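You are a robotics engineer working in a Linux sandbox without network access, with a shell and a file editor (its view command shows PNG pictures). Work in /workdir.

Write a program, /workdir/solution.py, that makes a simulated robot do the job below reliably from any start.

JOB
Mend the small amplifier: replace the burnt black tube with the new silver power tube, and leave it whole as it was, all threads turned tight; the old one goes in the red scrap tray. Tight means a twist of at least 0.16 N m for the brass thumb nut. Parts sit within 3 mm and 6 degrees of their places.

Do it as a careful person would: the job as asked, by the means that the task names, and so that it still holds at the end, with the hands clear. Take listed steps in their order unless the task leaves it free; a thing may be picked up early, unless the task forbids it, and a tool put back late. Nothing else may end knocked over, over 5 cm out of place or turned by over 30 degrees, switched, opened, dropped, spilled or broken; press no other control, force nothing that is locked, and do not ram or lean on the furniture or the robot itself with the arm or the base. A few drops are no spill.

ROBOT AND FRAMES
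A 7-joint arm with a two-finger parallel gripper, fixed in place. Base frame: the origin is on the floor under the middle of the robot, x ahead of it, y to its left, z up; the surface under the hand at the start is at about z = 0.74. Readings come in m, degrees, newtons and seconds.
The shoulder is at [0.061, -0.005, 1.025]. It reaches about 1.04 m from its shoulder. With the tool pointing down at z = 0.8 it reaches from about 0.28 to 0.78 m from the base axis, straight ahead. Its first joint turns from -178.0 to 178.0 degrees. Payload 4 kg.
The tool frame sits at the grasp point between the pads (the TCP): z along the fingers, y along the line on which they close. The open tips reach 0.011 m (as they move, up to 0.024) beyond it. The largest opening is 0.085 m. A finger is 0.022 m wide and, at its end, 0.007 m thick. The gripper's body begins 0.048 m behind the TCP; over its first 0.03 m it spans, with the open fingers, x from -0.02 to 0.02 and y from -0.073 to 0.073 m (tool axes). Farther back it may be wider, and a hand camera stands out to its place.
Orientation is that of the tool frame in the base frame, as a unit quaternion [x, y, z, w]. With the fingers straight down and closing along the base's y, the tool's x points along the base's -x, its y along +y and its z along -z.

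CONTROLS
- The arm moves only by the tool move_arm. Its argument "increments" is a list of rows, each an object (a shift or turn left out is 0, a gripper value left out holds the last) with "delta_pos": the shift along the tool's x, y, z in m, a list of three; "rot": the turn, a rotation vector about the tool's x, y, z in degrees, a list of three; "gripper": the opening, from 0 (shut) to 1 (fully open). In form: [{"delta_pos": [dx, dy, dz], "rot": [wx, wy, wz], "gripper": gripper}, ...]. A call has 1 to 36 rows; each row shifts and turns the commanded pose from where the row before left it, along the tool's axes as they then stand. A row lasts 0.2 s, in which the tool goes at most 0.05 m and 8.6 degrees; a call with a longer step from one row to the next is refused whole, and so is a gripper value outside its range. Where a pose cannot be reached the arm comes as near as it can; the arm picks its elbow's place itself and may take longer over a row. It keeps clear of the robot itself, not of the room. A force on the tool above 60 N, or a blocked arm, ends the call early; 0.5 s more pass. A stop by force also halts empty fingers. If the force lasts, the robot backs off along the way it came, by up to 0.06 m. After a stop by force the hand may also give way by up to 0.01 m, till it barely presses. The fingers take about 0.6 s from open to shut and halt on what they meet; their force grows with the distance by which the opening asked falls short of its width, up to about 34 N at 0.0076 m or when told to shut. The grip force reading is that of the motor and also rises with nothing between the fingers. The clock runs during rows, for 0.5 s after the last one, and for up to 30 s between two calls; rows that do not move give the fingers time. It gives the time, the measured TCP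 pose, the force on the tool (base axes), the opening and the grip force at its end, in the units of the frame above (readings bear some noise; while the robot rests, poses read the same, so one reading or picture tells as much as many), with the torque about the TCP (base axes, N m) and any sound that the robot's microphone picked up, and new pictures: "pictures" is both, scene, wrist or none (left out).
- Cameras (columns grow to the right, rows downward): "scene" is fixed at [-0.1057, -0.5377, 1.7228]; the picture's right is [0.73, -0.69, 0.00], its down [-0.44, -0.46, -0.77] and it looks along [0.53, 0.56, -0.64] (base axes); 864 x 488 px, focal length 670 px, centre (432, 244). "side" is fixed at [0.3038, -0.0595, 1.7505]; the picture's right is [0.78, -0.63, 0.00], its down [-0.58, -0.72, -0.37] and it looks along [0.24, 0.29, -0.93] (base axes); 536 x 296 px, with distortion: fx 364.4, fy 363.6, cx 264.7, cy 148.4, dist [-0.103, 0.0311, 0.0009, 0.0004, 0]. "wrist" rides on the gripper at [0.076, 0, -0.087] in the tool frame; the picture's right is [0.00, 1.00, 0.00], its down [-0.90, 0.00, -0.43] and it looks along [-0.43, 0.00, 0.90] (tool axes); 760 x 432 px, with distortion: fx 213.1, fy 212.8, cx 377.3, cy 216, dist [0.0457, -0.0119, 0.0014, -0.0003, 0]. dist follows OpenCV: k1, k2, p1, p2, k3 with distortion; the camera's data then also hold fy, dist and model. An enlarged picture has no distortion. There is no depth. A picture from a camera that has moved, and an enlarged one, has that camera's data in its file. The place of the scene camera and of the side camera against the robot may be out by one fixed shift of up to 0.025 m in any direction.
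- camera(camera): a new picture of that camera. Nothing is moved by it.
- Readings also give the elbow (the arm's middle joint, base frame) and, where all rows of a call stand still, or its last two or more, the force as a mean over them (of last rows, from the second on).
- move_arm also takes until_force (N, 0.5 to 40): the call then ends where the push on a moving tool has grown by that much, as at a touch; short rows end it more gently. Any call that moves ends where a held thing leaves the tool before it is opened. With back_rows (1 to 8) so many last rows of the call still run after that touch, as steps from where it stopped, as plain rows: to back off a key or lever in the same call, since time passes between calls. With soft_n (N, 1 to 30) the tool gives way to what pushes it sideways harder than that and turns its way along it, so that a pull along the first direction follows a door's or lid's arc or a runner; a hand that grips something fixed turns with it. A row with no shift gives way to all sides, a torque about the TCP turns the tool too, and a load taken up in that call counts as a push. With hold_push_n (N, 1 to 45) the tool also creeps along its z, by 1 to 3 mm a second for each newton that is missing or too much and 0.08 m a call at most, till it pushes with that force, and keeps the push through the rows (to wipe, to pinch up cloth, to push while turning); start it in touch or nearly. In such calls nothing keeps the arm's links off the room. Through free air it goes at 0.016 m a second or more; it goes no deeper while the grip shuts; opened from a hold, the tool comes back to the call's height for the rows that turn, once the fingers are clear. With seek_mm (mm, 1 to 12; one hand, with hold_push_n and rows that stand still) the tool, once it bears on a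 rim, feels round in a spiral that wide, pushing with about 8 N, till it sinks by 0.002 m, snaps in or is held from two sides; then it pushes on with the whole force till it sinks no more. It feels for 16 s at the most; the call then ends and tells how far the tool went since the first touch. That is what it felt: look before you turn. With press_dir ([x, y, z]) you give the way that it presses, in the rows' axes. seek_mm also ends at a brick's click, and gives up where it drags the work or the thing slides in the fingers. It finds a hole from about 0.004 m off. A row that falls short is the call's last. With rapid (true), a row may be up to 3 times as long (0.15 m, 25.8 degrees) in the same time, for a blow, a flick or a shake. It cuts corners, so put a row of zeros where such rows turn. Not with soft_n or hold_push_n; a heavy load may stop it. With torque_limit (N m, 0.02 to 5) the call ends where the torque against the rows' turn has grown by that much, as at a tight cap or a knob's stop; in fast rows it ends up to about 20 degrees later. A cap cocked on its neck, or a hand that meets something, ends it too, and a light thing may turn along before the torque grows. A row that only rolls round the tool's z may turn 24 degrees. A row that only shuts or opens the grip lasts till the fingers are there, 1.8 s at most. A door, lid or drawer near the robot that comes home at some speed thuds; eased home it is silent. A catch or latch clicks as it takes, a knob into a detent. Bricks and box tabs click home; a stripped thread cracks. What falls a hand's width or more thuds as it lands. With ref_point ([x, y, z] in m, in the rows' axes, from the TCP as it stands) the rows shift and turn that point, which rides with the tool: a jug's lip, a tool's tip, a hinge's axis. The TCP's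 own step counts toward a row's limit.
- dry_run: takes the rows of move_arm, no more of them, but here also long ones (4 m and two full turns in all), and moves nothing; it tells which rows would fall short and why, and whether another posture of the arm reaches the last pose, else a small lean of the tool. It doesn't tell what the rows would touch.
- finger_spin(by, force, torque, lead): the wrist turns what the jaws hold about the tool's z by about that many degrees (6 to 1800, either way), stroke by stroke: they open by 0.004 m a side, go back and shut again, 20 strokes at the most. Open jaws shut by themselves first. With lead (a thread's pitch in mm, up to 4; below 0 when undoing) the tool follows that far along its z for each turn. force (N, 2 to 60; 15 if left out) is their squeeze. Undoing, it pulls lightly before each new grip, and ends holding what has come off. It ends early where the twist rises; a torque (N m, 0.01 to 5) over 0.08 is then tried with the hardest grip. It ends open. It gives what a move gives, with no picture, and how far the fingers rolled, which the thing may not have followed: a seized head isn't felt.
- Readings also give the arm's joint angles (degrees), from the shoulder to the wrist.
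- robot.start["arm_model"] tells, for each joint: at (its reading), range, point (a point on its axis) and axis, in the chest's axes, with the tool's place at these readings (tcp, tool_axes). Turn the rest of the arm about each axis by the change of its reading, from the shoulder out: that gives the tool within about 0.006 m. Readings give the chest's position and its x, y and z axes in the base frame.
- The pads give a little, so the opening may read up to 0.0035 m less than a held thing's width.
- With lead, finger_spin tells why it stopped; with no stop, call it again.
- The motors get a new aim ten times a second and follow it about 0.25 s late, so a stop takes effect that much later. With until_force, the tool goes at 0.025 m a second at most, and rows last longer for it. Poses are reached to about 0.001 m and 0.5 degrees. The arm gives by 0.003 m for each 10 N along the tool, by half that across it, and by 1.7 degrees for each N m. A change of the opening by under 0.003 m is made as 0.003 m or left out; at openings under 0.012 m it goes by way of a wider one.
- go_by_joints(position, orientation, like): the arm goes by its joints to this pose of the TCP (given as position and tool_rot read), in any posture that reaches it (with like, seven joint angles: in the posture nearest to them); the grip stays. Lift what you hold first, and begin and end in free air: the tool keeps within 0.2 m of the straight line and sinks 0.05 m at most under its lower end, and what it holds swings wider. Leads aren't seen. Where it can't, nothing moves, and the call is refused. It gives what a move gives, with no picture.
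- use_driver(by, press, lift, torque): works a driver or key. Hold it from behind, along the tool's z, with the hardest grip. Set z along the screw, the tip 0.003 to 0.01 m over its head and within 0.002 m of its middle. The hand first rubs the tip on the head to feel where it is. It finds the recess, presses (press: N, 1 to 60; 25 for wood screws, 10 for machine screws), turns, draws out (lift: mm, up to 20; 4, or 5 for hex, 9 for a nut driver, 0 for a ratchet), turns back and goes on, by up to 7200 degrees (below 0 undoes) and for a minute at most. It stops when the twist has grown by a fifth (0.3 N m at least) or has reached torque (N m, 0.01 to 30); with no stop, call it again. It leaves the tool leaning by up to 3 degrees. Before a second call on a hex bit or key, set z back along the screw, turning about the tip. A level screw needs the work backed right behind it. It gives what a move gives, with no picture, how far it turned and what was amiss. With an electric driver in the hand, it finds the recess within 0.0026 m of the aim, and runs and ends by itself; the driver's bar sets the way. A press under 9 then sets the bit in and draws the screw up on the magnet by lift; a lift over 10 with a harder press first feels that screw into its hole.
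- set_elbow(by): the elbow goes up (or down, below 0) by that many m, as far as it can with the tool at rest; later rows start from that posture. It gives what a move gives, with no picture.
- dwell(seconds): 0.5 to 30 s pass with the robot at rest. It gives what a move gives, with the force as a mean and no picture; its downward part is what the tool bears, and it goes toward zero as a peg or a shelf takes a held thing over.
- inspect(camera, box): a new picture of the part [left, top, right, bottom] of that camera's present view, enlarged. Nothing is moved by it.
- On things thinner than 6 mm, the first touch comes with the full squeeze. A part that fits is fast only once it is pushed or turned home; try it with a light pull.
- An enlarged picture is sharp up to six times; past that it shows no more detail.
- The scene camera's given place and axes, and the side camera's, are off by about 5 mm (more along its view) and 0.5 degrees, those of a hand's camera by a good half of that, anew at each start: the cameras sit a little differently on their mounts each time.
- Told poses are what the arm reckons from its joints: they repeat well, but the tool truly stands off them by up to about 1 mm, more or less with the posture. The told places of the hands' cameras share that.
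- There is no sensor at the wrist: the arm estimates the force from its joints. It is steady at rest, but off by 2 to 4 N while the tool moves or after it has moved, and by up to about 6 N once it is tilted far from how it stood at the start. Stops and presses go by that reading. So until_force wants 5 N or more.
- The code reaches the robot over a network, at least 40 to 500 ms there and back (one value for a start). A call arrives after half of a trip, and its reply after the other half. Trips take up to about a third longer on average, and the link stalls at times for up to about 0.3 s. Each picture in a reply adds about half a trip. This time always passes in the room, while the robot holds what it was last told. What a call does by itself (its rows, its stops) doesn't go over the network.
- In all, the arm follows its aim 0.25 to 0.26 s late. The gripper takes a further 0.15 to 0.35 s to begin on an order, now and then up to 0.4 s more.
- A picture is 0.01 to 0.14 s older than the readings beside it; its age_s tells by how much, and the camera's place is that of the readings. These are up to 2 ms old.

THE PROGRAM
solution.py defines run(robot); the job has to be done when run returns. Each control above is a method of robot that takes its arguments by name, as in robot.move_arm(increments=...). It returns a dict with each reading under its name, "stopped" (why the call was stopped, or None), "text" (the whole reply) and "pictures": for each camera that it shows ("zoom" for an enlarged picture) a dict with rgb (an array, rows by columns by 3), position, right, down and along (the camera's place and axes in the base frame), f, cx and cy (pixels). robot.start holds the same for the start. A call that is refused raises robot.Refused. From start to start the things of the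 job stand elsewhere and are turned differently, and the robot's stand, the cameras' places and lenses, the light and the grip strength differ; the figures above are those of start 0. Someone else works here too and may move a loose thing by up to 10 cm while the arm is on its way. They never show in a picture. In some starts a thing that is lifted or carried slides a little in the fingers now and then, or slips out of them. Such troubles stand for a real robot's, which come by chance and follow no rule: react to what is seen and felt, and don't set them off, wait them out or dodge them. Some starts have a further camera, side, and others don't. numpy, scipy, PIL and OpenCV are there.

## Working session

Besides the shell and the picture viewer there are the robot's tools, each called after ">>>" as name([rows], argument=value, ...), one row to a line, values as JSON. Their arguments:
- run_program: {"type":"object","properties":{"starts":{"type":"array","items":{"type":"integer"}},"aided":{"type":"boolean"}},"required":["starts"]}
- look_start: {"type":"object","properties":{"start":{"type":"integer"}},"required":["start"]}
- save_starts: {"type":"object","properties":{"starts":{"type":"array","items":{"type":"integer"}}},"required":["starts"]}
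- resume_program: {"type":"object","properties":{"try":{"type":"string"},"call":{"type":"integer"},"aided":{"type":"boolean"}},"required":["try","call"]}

Start 0 reads:
clock: 0.0
position: [0.3902, 0.2054, 1.1219]
tool_rot: [0.0, 1.0, 0.0, 0.0]
force: [0.0, 0.0, 0.0]
wrist_torque: [0.0, 0.0, 0.0]
gripper_width: 0.0853
grasp_force: 0.1
joint angles: [6.0, 12.8, -33.3, 80.3, 7.0, 89.0, 141.1]
elbow: [0.15, 0.0032, 1.4358]
chest position: [-0.0, -0.0, 1.0248]
chest axes: [[1.0, 0.0, 0.0], [0.0, 1.0, 0.0], [0.0, 0.0, 1.0]]
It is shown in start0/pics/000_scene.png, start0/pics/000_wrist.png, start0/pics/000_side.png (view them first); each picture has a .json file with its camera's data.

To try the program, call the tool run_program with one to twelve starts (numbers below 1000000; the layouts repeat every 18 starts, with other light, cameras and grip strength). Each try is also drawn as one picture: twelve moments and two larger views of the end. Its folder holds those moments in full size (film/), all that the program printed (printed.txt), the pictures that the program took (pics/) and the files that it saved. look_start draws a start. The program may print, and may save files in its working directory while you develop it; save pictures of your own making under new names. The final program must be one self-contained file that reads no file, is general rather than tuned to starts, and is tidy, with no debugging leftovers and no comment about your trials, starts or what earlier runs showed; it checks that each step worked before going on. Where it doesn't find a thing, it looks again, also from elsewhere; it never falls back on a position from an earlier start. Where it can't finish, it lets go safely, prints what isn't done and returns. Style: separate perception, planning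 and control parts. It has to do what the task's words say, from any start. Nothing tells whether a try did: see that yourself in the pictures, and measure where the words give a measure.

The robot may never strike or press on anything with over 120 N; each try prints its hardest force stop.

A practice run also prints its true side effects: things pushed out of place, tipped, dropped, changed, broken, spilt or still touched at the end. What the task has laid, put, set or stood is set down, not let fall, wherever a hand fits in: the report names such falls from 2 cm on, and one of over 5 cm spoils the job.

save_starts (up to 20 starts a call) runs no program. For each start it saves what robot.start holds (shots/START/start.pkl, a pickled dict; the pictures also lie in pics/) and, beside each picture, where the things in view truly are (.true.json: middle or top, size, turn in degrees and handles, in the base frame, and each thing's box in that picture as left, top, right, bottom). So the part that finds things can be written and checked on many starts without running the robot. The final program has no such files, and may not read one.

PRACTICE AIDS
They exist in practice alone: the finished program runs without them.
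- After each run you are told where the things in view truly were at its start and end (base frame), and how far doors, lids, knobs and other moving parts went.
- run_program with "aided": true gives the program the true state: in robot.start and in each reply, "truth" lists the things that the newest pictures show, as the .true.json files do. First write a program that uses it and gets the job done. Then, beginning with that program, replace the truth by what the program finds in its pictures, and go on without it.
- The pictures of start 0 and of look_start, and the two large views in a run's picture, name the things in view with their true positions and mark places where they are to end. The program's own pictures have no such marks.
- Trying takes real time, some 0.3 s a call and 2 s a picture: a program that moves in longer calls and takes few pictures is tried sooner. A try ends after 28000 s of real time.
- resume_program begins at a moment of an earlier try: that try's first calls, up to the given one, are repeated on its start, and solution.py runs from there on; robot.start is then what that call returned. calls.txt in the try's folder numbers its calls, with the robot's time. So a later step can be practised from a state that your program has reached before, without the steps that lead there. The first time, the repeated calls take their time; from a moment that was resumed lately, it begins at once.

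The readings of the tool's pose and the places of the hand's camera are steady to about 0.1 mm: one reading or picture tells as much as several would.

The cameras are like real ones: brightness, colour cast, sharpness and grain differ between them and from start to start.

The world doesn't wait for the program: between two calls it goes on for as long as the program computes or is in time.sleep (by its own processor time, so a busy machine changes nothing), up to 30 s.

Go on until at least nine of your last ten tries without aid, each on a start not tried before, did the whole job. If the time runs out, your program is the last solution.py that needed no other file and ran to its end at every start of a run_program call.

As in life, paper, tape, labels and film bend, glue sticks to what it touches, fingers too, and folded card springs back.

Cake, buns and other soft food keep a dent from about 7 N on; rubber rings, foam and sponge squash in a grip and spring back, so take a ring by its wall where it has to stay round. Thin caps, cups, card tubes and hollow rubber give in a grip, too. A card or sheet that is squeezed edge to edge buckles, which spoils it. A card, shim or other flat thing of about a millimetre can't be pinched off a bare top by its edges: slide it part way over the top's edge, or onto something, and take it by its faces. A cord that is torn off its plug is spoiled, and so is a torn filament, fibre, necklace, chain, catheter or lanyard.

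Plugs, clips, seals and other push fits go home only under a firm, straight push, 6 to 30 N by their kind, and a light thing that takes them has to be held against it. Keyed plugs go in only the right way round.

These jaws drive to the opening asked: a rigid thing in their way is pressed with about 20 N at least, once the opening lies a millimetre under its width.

```bash
cd /workdir; ls -laR . | head -50; for f in start0/pics/*.json; do echo $f; cat $f; echo; done; nproc; free -g; python3 -V; pip list 2>/dev/null
```

```text
.:
total 16
drwxr-xr-x  4 agent agent 4096 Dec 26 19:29 .
drwxr-xr-x 22 root  root  4096 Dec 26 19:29 ..
drwxr-xr-x  2 agent agent 4096 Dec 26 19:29 pics
drwxr-xr-x  3 agent agent 4096 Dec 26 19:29 start0

./pics:
total 8
drwxr-xr-x 2 agent agent 4096 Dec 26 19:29 .
drwxr-xr-x 4 agent agent 4096 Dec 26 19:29 ..

./start0:
total 12
drwxr-xr-x 3 agent agent 4096 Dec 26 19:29 .
drwxr-xr-x 4 agent agent 4096 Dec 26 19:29 ..
drwxr-xr-x 2 agent agent 4096 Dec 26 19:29 pics

./start0/pics:
total 1424
drwxr-xr-x 2 agent agent   4096 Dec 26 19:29 .
drwxr-xr-x 3 agent agent   4096 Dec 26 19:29 ..
-rw-r--r-- 1 agent agent    200 Jan  1  1970 000_scene.json
-rw-r--r-- 1 agent agent 730297 Jan  1  1970 000_scene.png
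-rw-r--r-- 1 agent agent    275 Jan  1  1970 000_side.json
-rw-r--r-- 1 agent agent 281226 Jan  1  1970 000_side.png
-rw-r--r-- 1 agent agent    275 Jan  1  1970 000_wrist.json
-rw-r--r-- 1 agent agent 421206 Jan  1  1970 000_wrist.png
start0/pics/000_scene.json
{"position": [-0.1057, -0.5377, 1.7228], "right": [0.7273, -0.6864, 0.0], "down": [-0.4364, -0.4625, -0.7718], "along": [0.5297, 0.5613, -0.6359], "f": 670.4, "cx": 432.0, "cy": 244.0, "age_s": 0.046}
start0/pics/000_side.json
{"position": [0.3038, -0.0595, 1.7505], "right": [0.7768, -0.6297, 0.0], "down": [-0.584, -0.7204, -0.3741], "along": [0.2356, 0.2906, -0.9274], "f": 364.4, "cx": 264.7, "cy": 148.4, "fy": 363.6, "dist": [-0.103, 0.0311, 0.0009, 0.0004, 0], "model": "radial", "age_s": 0.028}
start0/pics/000_wrist.json
{"position": [0.3146, 0.2053, 1.2091], "right": [-0.0014, 1.0, -0.0005], "down": [0.9021, 0.0014, 0.4315], "along": [0.4315, 0.0001, -0.9021], "f": 213.1, "cx": 377.3, "cy": 216.0, "fy": 212.8, "dist": [0.0457, -0.0119, 0.0014, -0.0003, 0], "model": "radial", "age_s": 0.034}
2
               total        used        free      shared  buff/cache   available
Mem:               3           0           3           0           0           3
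Swap:              0           0           0
Python 3.13.15
```

View /workdir/start0/pics/000_scene.png

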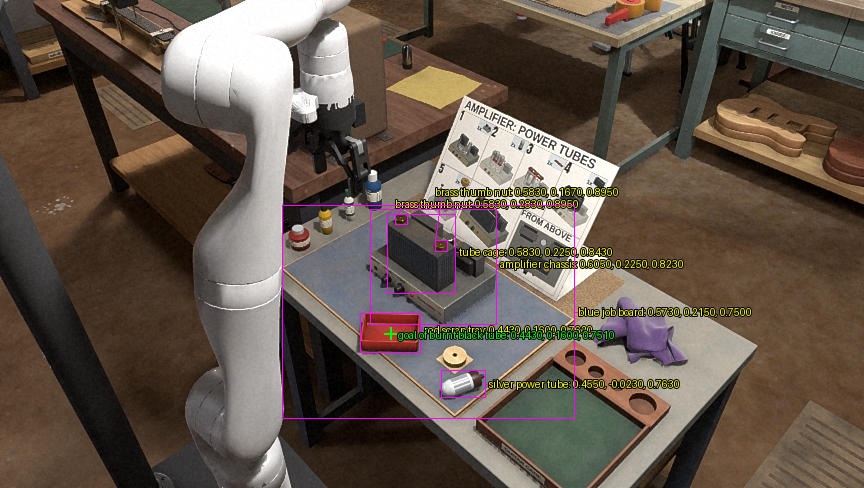

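View /workdir/start0/pics/000_wrist.png

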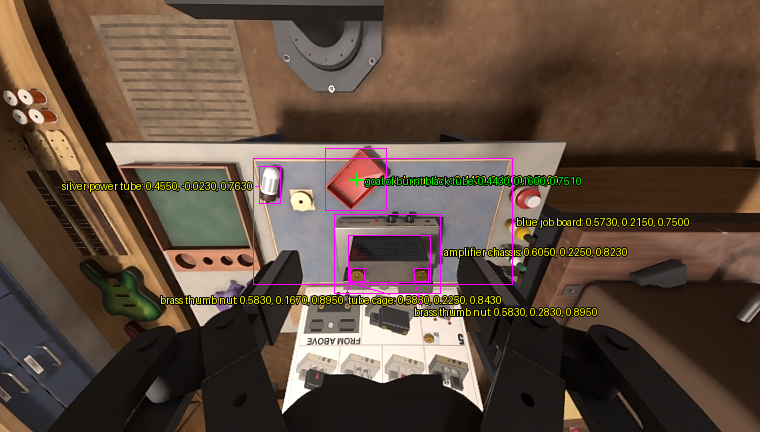

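View /workdir/start0/pics/000_side.png

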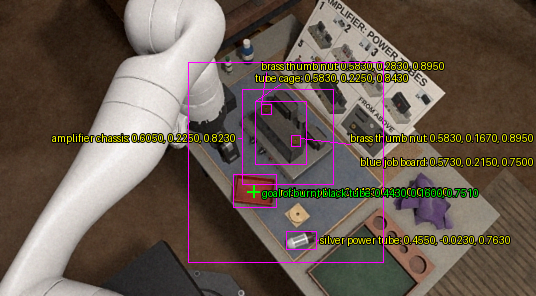

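>>> save_starts(starts=[0,1,2,3,4,5,6,7,8,9,10,11,12,13,14,15,16,17])

```text
shots/0: start.pkl, pics/000_scene.true.json, pics/000_wrist.true.json, pics/000_side.true.json
shots/1: start.pkl, pics/000_scene.true.json, pics/000_wrist.true.json, pics/000_side.true.json
shots/2: start.pkl, pics/000_scene.true.json, pics/000_wrist.true.json, pics/000_side.true.json
shots/3: start.pkl, pics/000_scene.true.json, pics/000_wrist.true.json, pics/000_side.true.json
shots/4: start.pkl, pics/000_scene.true.json, pics/000_wrist.true.json, pics/000_side.true.json
shots/5: start.pkl, pics/000_scene.true.json, pics/000_wrist.true.json, pics/000_side.true.json
shots/6: start.pkl, pics/000_scene.true.json, pics/000_wrist.true.json, pics/000_side.true.json
shots/7: start.pkl, pics/000_scene.true.json, pics/000_wrist.true.json, pics/000_side.true.json
shots/8: start.pkl, pics/000_scene.true.json, pics/000_wrist.true.json, pics/000_side.true.json
shots/9: start.pkl, pics/000_scene.true.json, pics/000_wrist.true.json, pics/000_side.true.json
shots/10: start.pkl, pics/000_scene.true.json, pics/000_wrist.true.json, pics/000_side.true.json
shots/11: start.pkl, pics/000_scene.true.json, pics/000_wrist.true.json, pics/000_side.true.json
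shots/12: start.pkl, pics/000_scene.true.json, pics/000_wrist.true.json, pics/000_side.true.json
shots/13: start.pkl, pics/000_scene.true.json, pics/000_wrist.true.json, pics/000_side.true.json
shots/14: start.pkl, pics/000_scene.true.json, pics/000_wrist.true.json, pics/000_side.true.json
shots/15: start.pkl, pics/000_scene.true.json, pics/000_wrist.true.json, pics/000_side.true.json
shots/16: start.pkl, pics/000_scene.true.json, pics/000_wrist.true.json, pics/000_side.true.json
shots/17: start.pkl, pics/000_scene.true.json, pics/000_wrist.true.json, pics/000_side.true.json
```

```bash
cd /workdir; ls -R shots | head -40; cat shots/0/pics/*scene*.true.json; python3 -c "
import numpy, scipy, cv2, PIL; print(numpy.__version__, scipy.__version__, cv2.__version__, PIL.__version__)"; python3 -c "import matplotlib" ; python3 -c "import torch"; python3 -c "import mujoco"; python3 -c "import sklearn"
```

```text
shots:
0
1
10
11
12
13
14
15
16
17
2
3
4
5
6
7
8
9

shots/0:
pics
start.pkl

shots/0/pics:
000_scene.json
000_scene.png
000_scene.true.json
000_side.json
000_side.png
000_side.true.json
000_wrist.json
000_wrist.png
000_wrist.true.json

shots/1:
pics
start.pkl

shots/1/pics:
{"time_s": 0.0, "things": [{"name": "tube cage", "centre": [0.583, 0.225, 0.843], "size": [0.148, 0.048, 0.092], "yaw": -90.0, "tilt": 0, "foot_top_z": [0.797, 0.889], "box": [387, 214, 455, 293]}, {"name": "silver power tube", "centre": [0.455, -0.023, 0.763], "size": [0.032, 0.032, 0.083], "yaw": 160.0, "tilt": 92, "foot_top_z": [0.745, 0.78], "box": [441, 370, 485, 397]}, {"name": "brass thumb nut", "centre": [0.583, 0.283, 0.895], "size": [0.024, 0.024, 0.012], "yaw": -90.0, "tilt": 0, "foot_top_z": [0.889, 0.901], "box": [395, 214, 407, 224]}, {"name": "brass thumb nut", "centre": [0.583, 0.167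, 0.895], "size": [0.024, 0.024, 0.012], "yaw": -90.0, "tilt": 0, "foot_top_z": [0.889, 0.901], "box": [435, 240, 447, 251]}, {"name": "scrap", "top": [0.443, 0.16, 0.751], "size": [0.104, 0.069], "yaw": 135.0}, {"name": "red scrap tray", "centre": [0.443, 0.16, 0.762], "size": [0.11, 0.075, 0.03], "yaw": 135.0, "tilt": 0, "foot_top_z": [0.747, 0.777], "box": [360, 313, 420, 352]}, {"name": "amplifier chassis", "centre": [0.605, 0.225, 0.823], "size": [0.23, 0.165, 0.153], "yaw": -90.0, "tilt": 0, "foot_top_z": [0.747, 0.9], "box": [370, 209, 496, 324]}, {"name": "blue job board", "centre": [0.573, 0.215, 0.75], "size": [0.54, 0.34, 0.021], "yaw": -90.0, "tilt": 0, "foot_top_z": [0.74, 0.761], "box": [282, 205, 574, 418]}]}2.3.5 1.16.1 4.12.0 12.3.0Traceback (most recent call last):
  File "<string>", line 1, in <module>
    import matplotlib
ModuleNotFoundError: No module named 'matplotlib'
Traceback (most recent call last):
  File "<string>", line 1, in <module>
    import torch
ModuleNotFoundError: No module named 'torch'
Traceback (most recent call last):
  File "<string>", line 1, in <module>
    import sklearn
ModuleNotFoundError: No module named 'sklearn'
```

```bash
cd /workdir; python3 -c "
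import pickle, json
s=pickle.load(open('shots/0/start.pkl','rb'))
for k,v in s.items():
    if k=='pictures':
        for c,p in v.items(): print(c,{a:(b if a!='rgb' else b.shape) for a,b in p.items()})
    else: print(k, v)
for i in range(18):
    s=pickle.load(open(f'shots/{i}/start.pkl','rb'))
    print('---',i,s['position'],s['tool_rot'], s.get('chest position'), {c:p['rgb'].shape for c,p in s['pictures'].items()})
    seen={}
    for c in ['scene','wrist','side']:
        try: t=json.load(open(f'shots/{i}/pics/000_{c}.true.json'))
        except: continue
        for th in t['things']:
            th.pop('box',None)
            seen[json.dumps(th)]=th
    for th in seen.values(): print('   ',th['name'],th.get('centre',th.get('top')),th['size'],th.get('yaw'),th.get('tilt'),th.get('foot_top_z'))
"
```

```text
stopped None
text clock: 0.0
position: [0.3902, 0.2054, 1.1219]
tool_rot: [0.0, 1.0, 0.0, 0.0]
force: [0.0, 0.0, 0.0]
wrist_torque: [0.0, 0.0, 0.0]
gripper_width: 0.0853
grasp_force: 0.1
joint angles: [6.0, 12.8, -33.3, 80.3, 7.0, 89.0, 141.1]
elbow: [0.15, 0.0032, 1.4358]
chest position: [-0.0, -0.0, 1.0248]
chest axes: [[1.0, 0.0, 0.0], [0.0, 1.0, 0.0], [0.0, 0.0, 1.0]]
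clock 0.0
position [0.3902, 0.2054, 1.1219]
tool_rot [0.0, 1.0, 0.0, 0.0]
force [0.0, 0.0, 0.0]
wrist_torque [0.0, 0.0, 0.0]
gripper_width 0.0853
grasp_force 0.1
joint angles [6.0, 12.8, -33.3, 80.3, 7.0, 89.0, 141.1]
elbow [0.15, 0.0032, 1.4358]
chest position [-0.0, -0.0, 1.0248]
chest axes [[1.0, 0.0, 0.0], [0.0, 1.0, 0.0], [0.0, 0.0, 1.0]]
scene {'position': array([-0.1057, -0.5377,  1.7228]), 'right': array([ 0.7273, -0.6864,  0.    ]), 'down': array([-0.4364, -0.4625, -0.7718]), 'along': array([ 0.5297,  0.5613, -0.6359]), 'f': 670.4, 'cx': 432.0, 'cy': 244.0, 'age_s': 0.046, 'rgb': (488, 864, 3)}
wrist {'position': array([0.3146, 0.2053, 1.2091]), 'right': array([-1.4e-03,  1.0e+00, -5.0e-04]), 'down': array([0.9021, 0.0014, 0.4315]), 'along': array([ 4.315e-01,  1.000e-04, -9.021e-01]), 'f': 213.1, 'cx': 377.3, 'cy': 216.0, 'fy': 212.8, 'dist': array([ 0.0457, -0.0119,  0.0014, -0.0003,  0.    ]), 'model': 'radial', 'age_s': 0.034, 'rgb': (432, 760, 3)}
side {'position': array([ 0.3038, -0.0595,  1.7505]), 'right': array([ 0.7768, -0.6297,  0.    ]), 'down': array([-0.584 , -0.7204, -0.3741]), 'along': array([ 0.2356,  0.2906, -0.9274]), 'f': 364.4, 'cx': 264.7, 'cy': 148.4, 'fy': 363.6, 'dist': array([-0.103 ,  0.0311,  0.0009,  0.0004,  0.    ]), 'model': 'radial', 'age_s': 0.028, 'rgb': (296, 536, 3)}
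arm_model {'at': [6.04, 12.75, -33.34, 80.26, 6.95, 89.04, 141.14], 'range': [[-175.0, 175.0], [-126.0, 126.0], [-175.0, 175.0], [2.0, 145.0], [-175.0, 175.0], [-117.0, 117.0], [-175.0, 175.0]], 'point': [[0.06, 0.0, -0.1284], [0.0606, -0.0053, 0.0], [0.1074, -0.0068, 0.2052], [0.1496, 0.003, 0.4112], [0.308, 0.1387, 0.4084], [0.3904, 0.2052, 0.4066], [0.3902, 0.2054, 0.2392]], 'axis': [[0.0, 0.0, 1.0], [-0.1052, 0.9944, 0.0], [-0.2195, -0.0232, -0.9753], [-0.621, 0.7744, 0.1213], [-0.7788, -0.6271, 0.0168], [-0.6272, 0.7789, 0.0003], [0.0002, -0.0002, 1.0]], 'slides': [False, False, False, False, False, False, False], 'tcp': [0.3902, 0.2054, 0.0971], 'tool_axes': [[-1.0, 0.0003, 0.0002], [0.0003, 1.0, 0.0002], [-0.0002, 0.0002, -1.0]]}
--- 0 [0.3902, 0.2054, 1.1219] [0.0, 1.0, 0.0, 0.0] [-0.0, -0.0, 1.0248] {'scene': (488, 864, 3), 'wrist': (432, 760, 3), 'side': (296, 536, 3)}
    tube cage [0.583, 0.225, 0.843] [0.148, 0.048, 0.092] -90.0 0 [0.797, 0.889]
    silver power tube [0.455, -0.023, 0.763] [0.032, 0.032, 0.083] 160.0 92 [0.745, 0.78]
    brass thumb nut [0.583, 0.283, 0.895] [0.024, 0.024, 0.012] -90.0 0 [0.889, 0.901]
    brass thumb nut [0.583, 0.167, 0.895] [0.024, 0.024, 0.012] -90.0 0 [0.889, 0.901]
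    scrap [0.443, 0.16, 0.751] [0.104, 0.069] 135.0 None None
    red scrap tray [0.443, 0.16, 0.762] [0.11, 0.075, 0.03] 135.0 0 [0.747, 0.777]
    amplifier chassis [0.605, 0.225, 0.823] [0.23, 0.165, 0.153] -90.0 0 [0.747, 0.9]
    blue job board [0.573, 0.215, 0.75] [0.54, 0.34, 0.021] -90.0 0 [0.74, 0.761]
--- 1 [0.1136, 0.3589, 1.0932] [0.0, 1.0, 0.001, -0.001] [-0.0001, -0.0, 1.0248] {'scene': (488, 864, 3), 'wrist': (432, 760, 3), 'side': (296, 536, 3)}
    tube cage [0.571, 0.395, 0.843] [0.148, 0.048, 0.092] -45.0 0 [0.797, 0.889]
    silver power tube [0.692, 0.183, 0.763] [0.032, 0.032, 0.083] -141.0 92 [0.745, 0.78]
    brass thumb nut [0.53, 0.436, 0.895] [0.024, 0.024, 0.012] -45.0 0 [0.889, 0.901]
    brass thumb nut [0.612, 0.354, 0.895] [0.024, 0.024, 0.012] -45.0 0 [0.889, 0.901]
    scrap [0.762, 0.288, 0.751] [0.104, 0.069] -45.0 None None
    fret wax bottle [0.288, 0.536, 0.766] [0.046, 0.046, 0.052] -45.0 0 [0.74, 0.792]
--- 2 [0.4192, 0.1895, 1.0865] [0.0, 1.0, 0.0, 0.0] [0.0001, -0.0001, 1.025] {'scene': (488, 864, 3), 'wrist': (432, 760, 3), 'side': (296, 536, 3)}
    tube cage [0.633, 0.025, 0.843] [0.148, 0.048, 0.092] -90.0 0 [0.797, 0.889]
    silver power tube [0.506, -0.151, 0.762] [0.032, 0.032, 0.083] 155.0 92 [0.741, 0.783]
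    brass thumb nut [0.633, 0.083, 0.895] [0.024, 0.024, 0.012] -90.0 0 [0.889, 0.901]
    brass thumb nut [0.633, -0.033, 0.895] [0.024, 0.024, 0.012] -90.0 0 [0.889, 0.901]
    scrap [0.62, -0.2, 0.752] [0.104, 0.069] 109.0 None None
    fret wax bottle [0.533, 0.325, 0.766] [0.046, 0.046, 0.052] -90.0 0 [0.74, 0.792]
    fretboard oil bottle [0.608, 0.325, 0.78] [0.028, 0.028, 0.08] -90.0 0 [0.74, 0.82]
    amplifier chassis [0.656, 0.025, 0.823] [0.23, 0.165, 0.153] -90.0 0 [0.747, 0.9]
    string cleaner bottle [0.678, 0.325, 0.782] [0.022, 0.022, 0.085] -90.0 0 [0.74, 0.825]
    blue job board [0.623, 0.015, 0.75] [0.54, 0.34, 0.021] -90.0 0 [0.74, 0.761]
--- 3 [0.3762, -0.0001, 1.1774] [0.0, 1.0, 0.0, 0.0] [-0.0001, -0.0001, 1.0249] {'scene': (488, 864, 3), 'wrist': (432, 760, 3), 'side': (296, 536, 3)}
    tube cage [0.465, 0.359, 0.843] [0.148, 0.048, 0.092] -45.0 0 [0.797, 0.889]
    silver power tube [0.435, 0.152, 0.761] [0.032, 0.032, 0.083] -36.0 90 [0.741, 0.781]
    brass thumb nut [0.424, 0.4, 0.895] [0.024, 0.024, 0.012] -45.0 0 [0.889, 0.901]
    brass thumb nut [0.506, 0.318, 0.895] [0.024, 0.024, 0.012] -45.0 0 [0.889, 0.901]
    scrap [0.656, 0.253, 0.751] [0.104, 0.069] -45.0 None None
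--- 4 [0.376, -0.0161, 1.141] [0.0, 1.0, 0.0, 0.0] [0.0, -0.0, 1.0247] {'scene': (488, 864, 3), 'wrist': (432, 760, 3), 'side': (296, 536, 3)}
    tube cage [0.536, -0.43, 0.843] [0.148, 0.048, 0.092] -135.0 0 [0.797, 0.889]
    silver power tube [0.441, -0.352, 0.763] [0.032, 0.032, 0.083] -123.0 92 [0.745, 0.78]
    brass thumb nut [0.577, -0.389, 0.895] [0.024, 0.024, 0.012] -135.0 0 [0.889, 0.901]
    brass thumb nut [0.495, -0.471, 0.895] [0.024, 0.024, 0.012] -135.0 0 [0.889, 0.901]
    scrap [0.349, -0.581, 0.751] [0.104, 0.069] 29.0 None None
--- 5 [0.1292, 0.3537, 1.1318] [-0.001, 1.0, 0.0, 0.0] [0.0, -0.0001, 1.0247] {'scene': (488, 864, 3), 'wrist': (432, 760, 3), 'side': (296, 536, 3)}
    tube cage [0.43, 0.324, 0.843] [0.148, 0.048, 0.092] -45.0 0 [0.797, 0.889]
    silver power tube [0.393, 0.205, 0.763] [0.032, 0.032, 0.083] 48.0 92 [0.745, 0.78]
    brass thumb nut [0.389, 0.365, 0.895] [0.024, 0.024, 0.012] -45.0 0 [0.889, 0.901]
    brass thumb nut [0.471, 0.283, 0.895] [0.024, 0.024, 0.012] -45.0 0 [0.889, 0.901]
    scrap [0.588, 0.189, 0.751] [0.104, 0.069] -169.0 None None
    fret wax bottle [0.147, 0.465, 0.766] [0.046, 0.046, 0.052] -45.0 0 [0.74, 0.792]
    fretboard oil bottle [0.2, 0.518, 0.78] [0.028, 0.028, 0.08] -45.0 0 [0.74, 0.82]
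    string cleaner bottle [0.249, 0.568, 0.782] [0.022, 0.022, 0.085] -45.0 0 [0.74, 0.825]
--- 6 [0.3759, 0.0273, 1.1409] [-0.001, 1.0, -0.003, 0.001] [0.0001, 0.0001, 1.0248] {'scene': (488, 864, 3), 'wrist': (432, 760, 3), 'side': (296, 536, 3)}
    tube cage [0.533, -0.125, 0.843] [0.148, 0.048, 0.092] -90.0 0 [0.797, 0.889]
    silver power tube [0.365, -0.324, 0.763] [0.032, 0.032, 0.083] 78.0 92 [0.745, 0.78]
    brass thumb nut [0.533, -0.067, 0.895] [0.024, 0.024, 0.012] -90.0 0 [0.889, 0.901]
    brass thumb nut [0.533, -0.183, 0.895] [0.024, 0.024, 0.012] -90.0 0 [0.889, 0.901]
    scrap [0.593, -0.335, 0.751] [0.104, 0.069] -90.0 None None
    fret wax bottle [0.433, 0.175, 0.766] [0.046, 0.046, 0.052] -90.0 0 [0.74, 0.792]
    fretboard oil bottle [0.508, 0.175, 0.78] [0.028, 0.028, 0.08] -90.0 0 [0.74, 0.82]
    amplifier chassis [0.555, -0.125, 0.823] [0.23, 0.165, 0.153] -90.0 0 [0.747, 0.9]
    string cleaner bottle [0.578, 0.175, 0.782] [0.022, 0.022, 0.085] -90.0 0 [0.74, 0.825]
--- 7 [0.3769, -0.0113, 1.125] [-0.001, 1.0, -0.001, 0.002] [-0.0001, -0.0, 1.0248] {'scene': (488, 864, 3), 'wrist': (432, 760, 3), 'side': (296, 536, 3)}
    tube cage [0.583, -0.125, 0.843] [0.148, 0.048, 0.092] -90.0 0 [0.797, 0.889]
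    silver power tube [0.468, -0.174, 0.763] [0.032, 0.032, 0.083] 153.0 92 [0.745, 0.78]
    brass thumb nut [0.583, -0.067, 0.895] [0.024, 0.024, 0.012] -90.0 0 [0.889, 0.901]
    brass thumb nut [0.583, -0.183, 0.895] [0.024, 0.024, 0.012] -90.0 0 [0.889, 0.901]
    scrap [0.587, -0.298, 0.751] [0.104, 0.069] 0.0 None None
    fret wax bottle [0.483, 0.175, 0.766] [0.046, 0.046, 0.052] -90.0 0 [0.74, 0.792]
    amplifier chassis [0.605, -0.125, 0.823] [0.23, 0.165, 0.153] -90.0 0 [0.747, 0.9]
    fretboard oil bottle [0.558, 0.175, 0.78] [0.028, 0.028, 0.08] -90.0 0 [0.74, 0.82]
    blue job board [0.573, -0.135, 0.75] [0.54, 0.34, 0.021] -90.0 0 [0.74, 0.761]
--- 8 [0.3071, -0.3421, 1.084] [0.0, 1.0, 0.0, 0.0] [0.0001, 0.0, 1.0247] {'scene': (488, 864, 3), 'wrist': (432, 760, 3), 'side': (296, 536, 3)}
    tube cage [0.583, -0.125, 0.843] [0.148, 0.048, 0.092] -90.0 0 [0.797, 0.889]
    silver power tube [0.458, -0.285, 0.763] [0.032, 0.032, 0.083] 28.0 92 [0.745, 0.78]
    brass thumb nut [0.583, -0.067, 0.895] [0.024, 0.024, 0.012] -90.0 0 [0.889, 0.901]
    brass thumb nut [0.583, -0.183, 0.895] [0.024, 0.024, 0.012] -90.0 0 [0.889, 0.901]
    scrap [0.643, -0.335, 0.751] [0.104, 0.069] -90.0 None None
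--- 9 [0.412, 0.1637, 1.0923] [0.0, 1.0, 0.0, 0.0] [-0.0001, -0.0, 1.0248] {'scene': (488, 864, 3), 'wrist': (432, 760, 3), 'side': (296, 536, 3)}
    tube cage [0.633, 0.075, 0.843] [0.148, 0.048, 0.092] -90.0 0 [0.797, 0.889]
    silver power tube [0.496, 0.055, 0.763] [0.032, 0.032, 0.083] -10.0 92 [0.745, 0.78]
    brass thumb nut [0.633, 0.133, 0.895] [0.024, 0.024, 0.012] -90.0 0 [0.889, 0.901]
    brass thumb nut [0.633, 0.017, 0.895] [0.024, 0.024, 0.012] -90.0 0 [0.889, 0.901]
    scrap [0.693, -0.135, 0.751] [0.104, 0.069] -90.0 None None
    fret wax bottle [0.533, 0.375, 0.766] [0.046, 0.046, 0.052] -90.0 0 [0.74, 0.792]
    amplifier chassis [0.656, 0.075, 0.823] [0.23, 0.165, 0.153] -90.0 0 [0.747, 0.9]
    blue job board [0.623, 0.065, 0.75] [0.54, 0.34, 0.021] -90.0 0 [0.74, 0.761]
    fretboard oil bottle [0.608, 0.375, 0.78] [0.028, 0.028, 0.08] -90.0 0 [0.74, 0.82]
--- 10 [0.3005, -0.2257, 1.1887] [0.001, 1.0, 0.0, 0.0] [0.0001, -0.0, 1.0248] {'scene': (488, 864, 3), 'wrist': (432, 760, 3), 'side': (296, 536, 3)}
    tube cage [0.633, -0.025, 0.843] [0.148, 0.048, 0.092] -90.0 0 [0.797, 0.889]
    silver power tube [0.525, -0.28, 0.763] [0.032, 0.032, 0.083] -49.0 92 [0.745, 0.78]
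    brass thumb nut [0.633, 0.033, 0.895] [0.024, 0.024, 0.012] -90.0 0 [0.889, 0.901]
    brass thumb nut [0.633, -0.083, 0.895] [0.024, 0.024, 0.012] -90.0 0 [0.889, 0.901]
    scrap [0.483, -0.091, 0.751] [0.104, 0.069] 96.0 None None
--- 11 [0.3817, -0.1814, 1.1683] [0.0, 1.0, 0.0, 0.001] [0.0001, -0.0, 1.0248] {'scene': (488, 864, 3), 'wrist': (432, 760, 3), 'side': (296, 536, 3)}
    tube cage [0.359, -0.465, 0.843] [0.148, 0.048, 0.092] -135.0 0 [0.797, 0.889]
    silver power tube [0.108, -0.56, 0.763] [0.032, 0.032, 0.083] -99.0 92 [0.745, 0.78]
    brass thumb nut [0.4, -0.424, 0.895] [0.024, 0.024, 0.012] -135.0 0 [0.889, 0.901]
    brass thumb nut [0.318, -0.506, 0.895] [0.024, 0.024, 0.012] -135.0 0 [0.889, 0.901]
    scrap [0.241, -0.612, 0.751] [0.104, 0.069] -46.0 None None
    fret wax bottle [0.501, -0.182, 0.766] [0.046, 0.046, 0.052] -135.0 0 [0.74, 0.792]
    fretboard oil bottle [0.554, -0.235, 0.78] [0.028, 0.028, 0.08] -135.0 0 [0.74, 0.82]
--- 12 [0.3625, 0.1015, 1.1613] [0.001, 1.0, 0.0, 0.0] [-0.0002, 0.0001, 1.0248] {'scene': (488, 864, 3), 'wrist': (432, 760, 3), 'side': (296, 536, 3)}
    tube cage [0.533, -0.025, 0.843] [0.148, 0.048, 0.092] -90.0 0 [0.797, 0.889]
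    silver power tube [0.388, -0.213, 0.762] [0.032, 0.032, 0.083] 124.0 92 [0.741, 0.783]
    brass thumb nut [0.533, 0.033, 0.895] [0.024, 0.024, 0.012] -90.0 0 [0.889, 0.901]
    brass thumb nut [0.533, -0.083, 0.895] [0.024, 0.024, 0.012] -90.0 0 [0.889, 0.901]
    scrap [0.502, -0.243, 0.752] [0.104, 0.069] -136.0 None None
    fret wax bottle [0.433, 0.275, 0.766] [0.046, 0.046, 0.052] -90.0 0 [0.74, 0.792]
    amplifier chassis [0.555, -0.025, 0.823] [0.23, 0.165, 0.153] -90.0 0 [0.747, 0.9]
    fretboard oil bottle [0.508, 0.275, 0.78] [0.028, 0.028, 0.08] -90.0 0 [0.74, 0.82]
--- 13 [0.0232, -0.3756, 1.1457] [0.0, 1.0, 0.0, 0.0] [-0.0002, 0.0001, 1.0249] {'scene': (488, 864, 3), 'wrist': (432, 760, 3), 'side': (296, 536, 3)}
    tube cage [0.465, -0.501, 0.843] [0.148, 0.048, 0.092] -135.0 0 [0.797, 0.889]
    silver power tube [0.3, -0.529, 0.763] [0.032, 0.032, 0.083] -60.0 92 [0.745, 0.78]
    brass thumb nut [0.506, -0.46, 0.895] [0.024, 0.024, 0.012] -135.0 0 [0.889, 0.901]
    brass thumb nut [0.424, -0.542, 0.895] [0.024, 0.024, 0.012] -135.0 0 [0.889, 0.901]
    scrap [0.262, -0.666, 0.751] [0.104, 0.069] 133.0 None None
--- 14 [0.2343, -0.2946, 1.1169] [-0.001, 1.0, -0.001, 0.0] [-0.0001, 0.0001, 1.0248] {'scene': (488, 864, 3), 'wrist': (432, 760, 3), 'side': (296, 536, 3)}
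    tube cage [0.501, -0.465, 0.843] [0.148, 0.048, 0.092] -135.0 0 [0.797, 0.889]
    silver power tube [0.265, -0.477, 0.762] [0.032, 0.032, 0.083] -4.0 92 [0.741, 0.783]
    brass thumb nut [0.542, -0.424, 0.895] [0.024, 0.024, 0.012] -135.0 0 [0.889, 0.901]
    brass thumb nut [0.46, -0.506, 0.895] [0.024, 0.024, 0.012] -135.0 0 [0.889, 0.901]
    scrap [0.336, -0.63, 0.751] [0.104, 0.069] -125.0 None None
--- 15 [0.4457, -0.3107, 1.0837] [-0.001, 1.0, -0.001, 0.001] [0.0001, -0.0002, 1.0247] {'scene': (488, 864, 3), 'wrist': (432, 760, 3), 'side': (296, 536, 3)}
    tube cage [0.683, 0.025, 0.843] [0.148, 0.048, 0.092] -90.0 0 [0.797, 0.889]
    silver power tube [0.661, -0.19, 0.763] [0.032, 0.032, 0.083] -49.0 92 [0.745, 0.78]
    brass thumb nut [0.683, 0.083, 0.895] [0.024, 0.024, 0.012] -90.0 0 [0.889, 0.901]
    brass thumb nut [0.683, -0.033, 0.895] [0.024, 0.024, 0.012] -90.0 0 [0.889, 0.901]
    scrap [0.743, -0.185, 0.751] [0.104, 0.069] -90.0 None None
    wooden care kit [0.648, -0.4, 0.755] [0.21, 0.27, 0.03] -90.0 0 [0.74, 0.77]
--- 16 [0.3063, -0.3429, 1.0965] [0.0, 1.0, 0.0, 0.0] [0.0, -0.0, 1.0248] {'scene': (488, 864, 3), 'wrist': (432, 760, 3), 'side': (296, 536, 3)}
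    tube cage [0.633, -0.025, 0.843] [0.148, 0.048, 0.092] -90.0 0 [0.797, 0.889]
    silver power tube [0.472, -0.224, 0.763] [0.032, 0.032, 0.083] 117.0 92 [0.745, 0.78]
    brass thumb nut [0.633, 0.033, 0.895] [0.024, 0.024, 0.012] -90.0 0 [0.889, 0.901]
    brass thumb nut [0.633, -0.083, 0.895] [0.024, 0.024, 0.012] -90.0 0 [0.889, 0.901]
    scrap [0.633, -0.258, 0.751] [0.104, 0.069] -34.0 None None
--- 17 [0.3591, -0.2966, 1.1186] [0.0, 1.0, 0.0, 0.001] [0.0001, 0.0, 1.0247] {'scene': (488, 864, 3), 'wrist': (432, 760, 3), 'side': (296, 536, 3)}
    tube cage [0.633, 0.075, 0.843] [0.148, 0.048, 0.092] -90.0 0 [0.797, 0.889]
    silver power tube [0.532, 0.059, 0.763] [0.032, 0.032, 0.083] -46.0 92 [0.745, 0.78]
    brass thumb nut [0.633, 0.133, 0.895] [0.024, 0.024, 0.012] -90.0 0 [0.889, 0.901]
    brass thumb nut [0.633, 0.017, 0.895] [0.024, 0.024, 0.012] -90.0 0 [0.889, 0.901]
    scrap [0.625, -0.141, 0.751] [0.104, 0.069] 91.0 None None
```

```bash
cd /workdir; mkdir -p tmp; python3 -c "
import cv2, numpy as np
for name,rng in (('a',range(0,6)),('b',range(6,12)),('c',range(12,18))):
    ims=[cv2.resize(cv2.imread(f'shots/{i}/pics/000_scene.png'),(864,488)) for i in rng]
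    m=np.vstack([np.hstack(ims[j:j+2]) for j in range(0,6,2)])
    cv2.imwrite(f'tmp/scene_{name}.jpg',m)
    ims=[cv2.resize(cv2.imread(f'shots/{i}/pics/000_wrist.png'),(760,432)) for i in rng]
    m=np.vstack([np.hstack(ims[j:j+2]) for j in range(0,6,2)])
    cv2.imwrite(f'tmp/wrist_{name}.jpg',m)
"
```

```text
(no output)
```

View /workdir/tmp/scene_a.jpg

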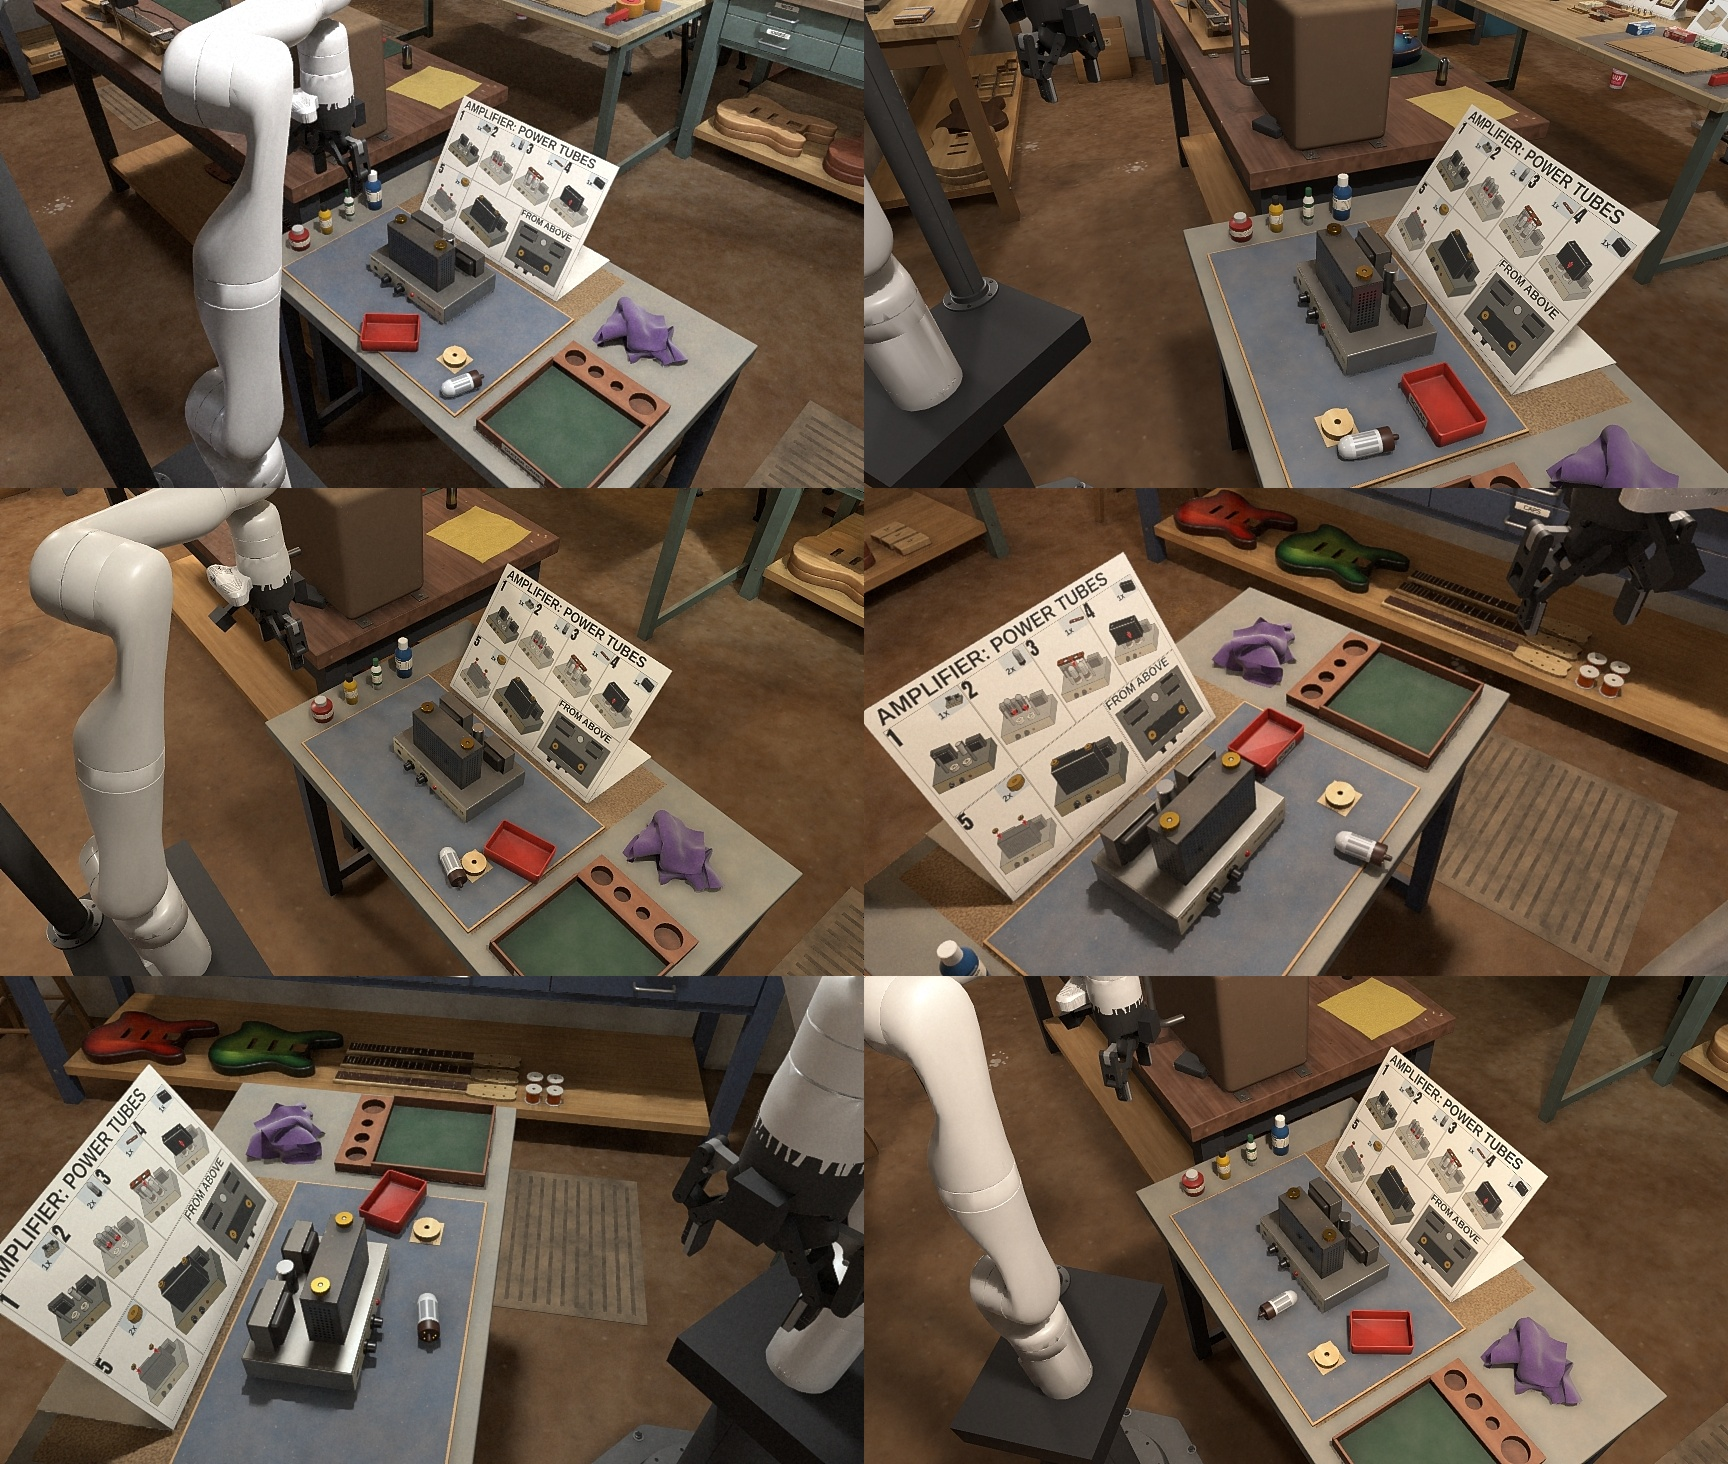

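View /workdir/tmp/wrist_a.jpg

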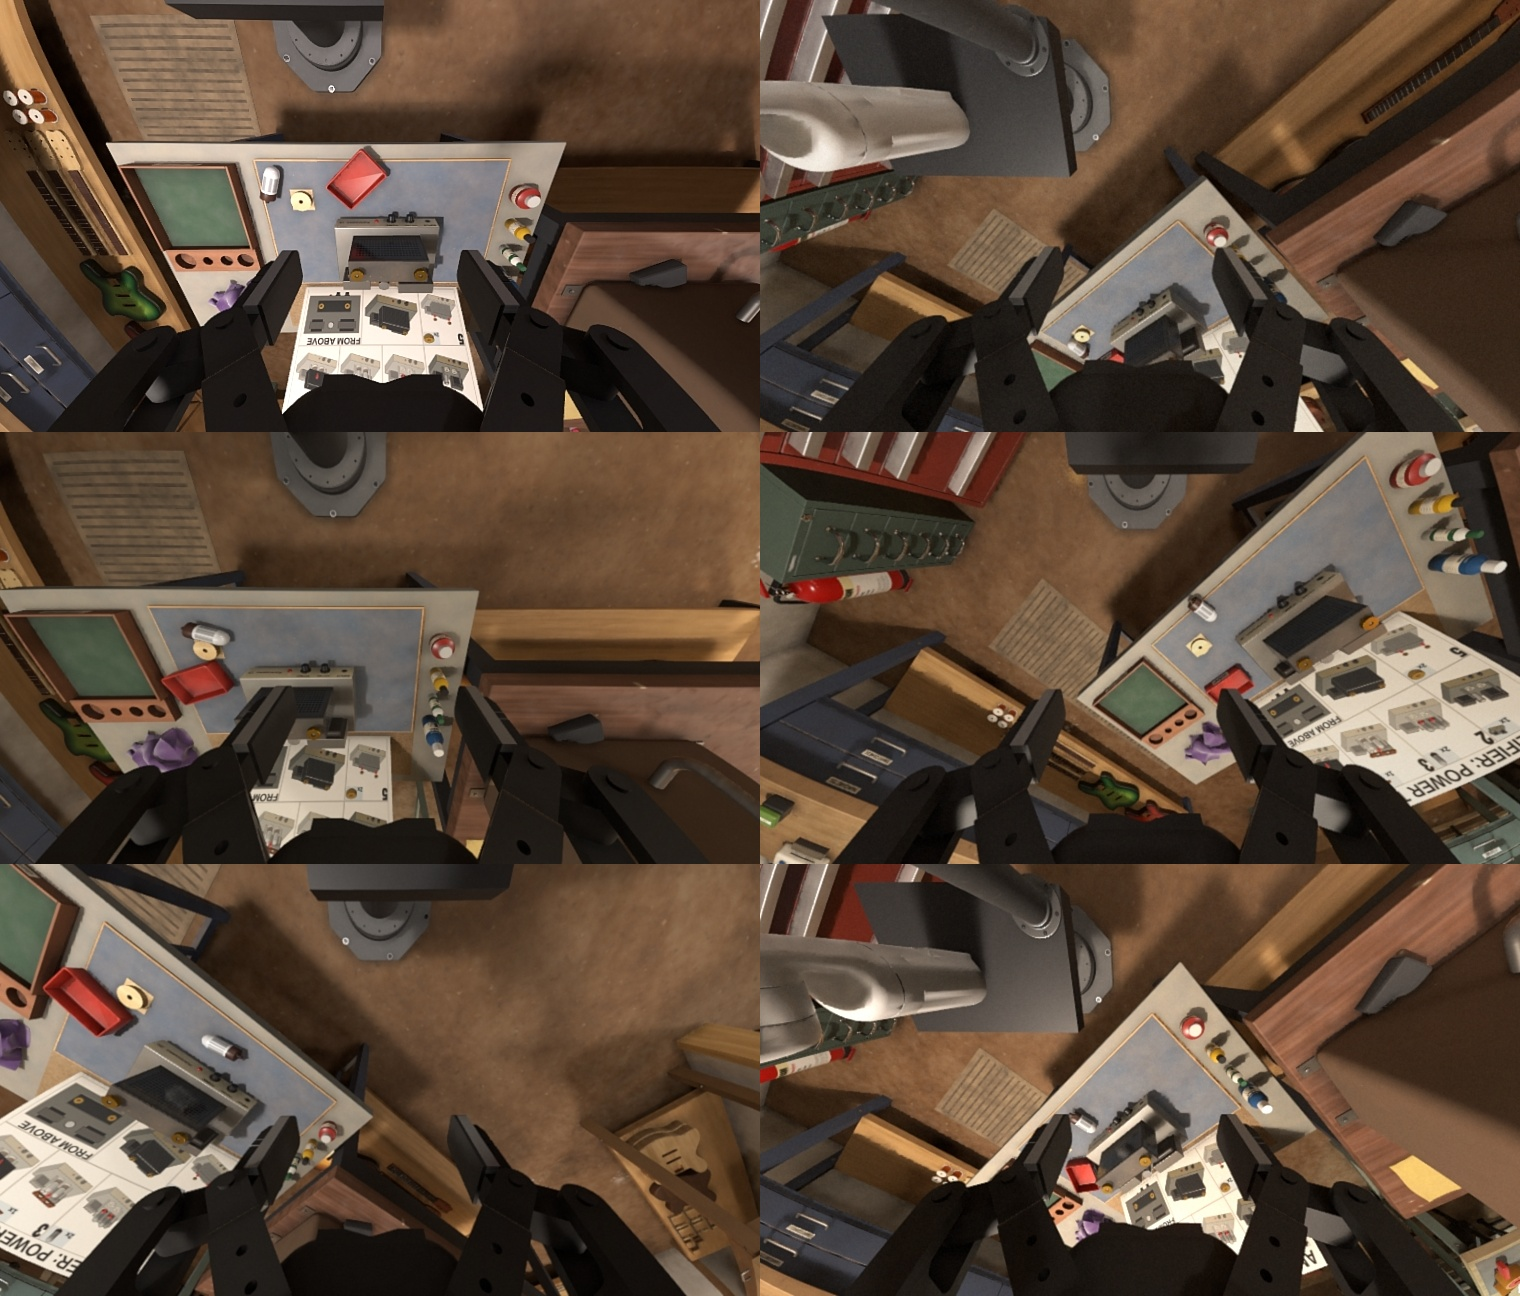

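```bash
cd /workdir; cat > solution.py <<'EOF'
import numpy as np, cv2
def save(name, r, key='zoom'):
    p = r['pictures'][key]
    cv2.imwrite(name + '.png', p['rgb'][:, :, ::-1])
    print(name, p['rgb'].shape, {k: v for k, v in p.items() if k != 'rgb'})
def run(robot):
    print([a for a in dir(robot) if not a.startswith('_')])
    print(robot.start.get('truth'))
    boxes = {'c1': [0, 160, 220, 340], 'c2': [170, 80, 340, 250], 'c3': [80, 230, 300, 410], 'amp': [220, 250, 440, 450], 'tube': [440, 280, 560, 400]}
    for k, b in boxes.items():
        r = robot.inspect(camera='scene', box=b)
        print(r['text'])
        save(k, r)
EOF
```

```text
(no output)
```

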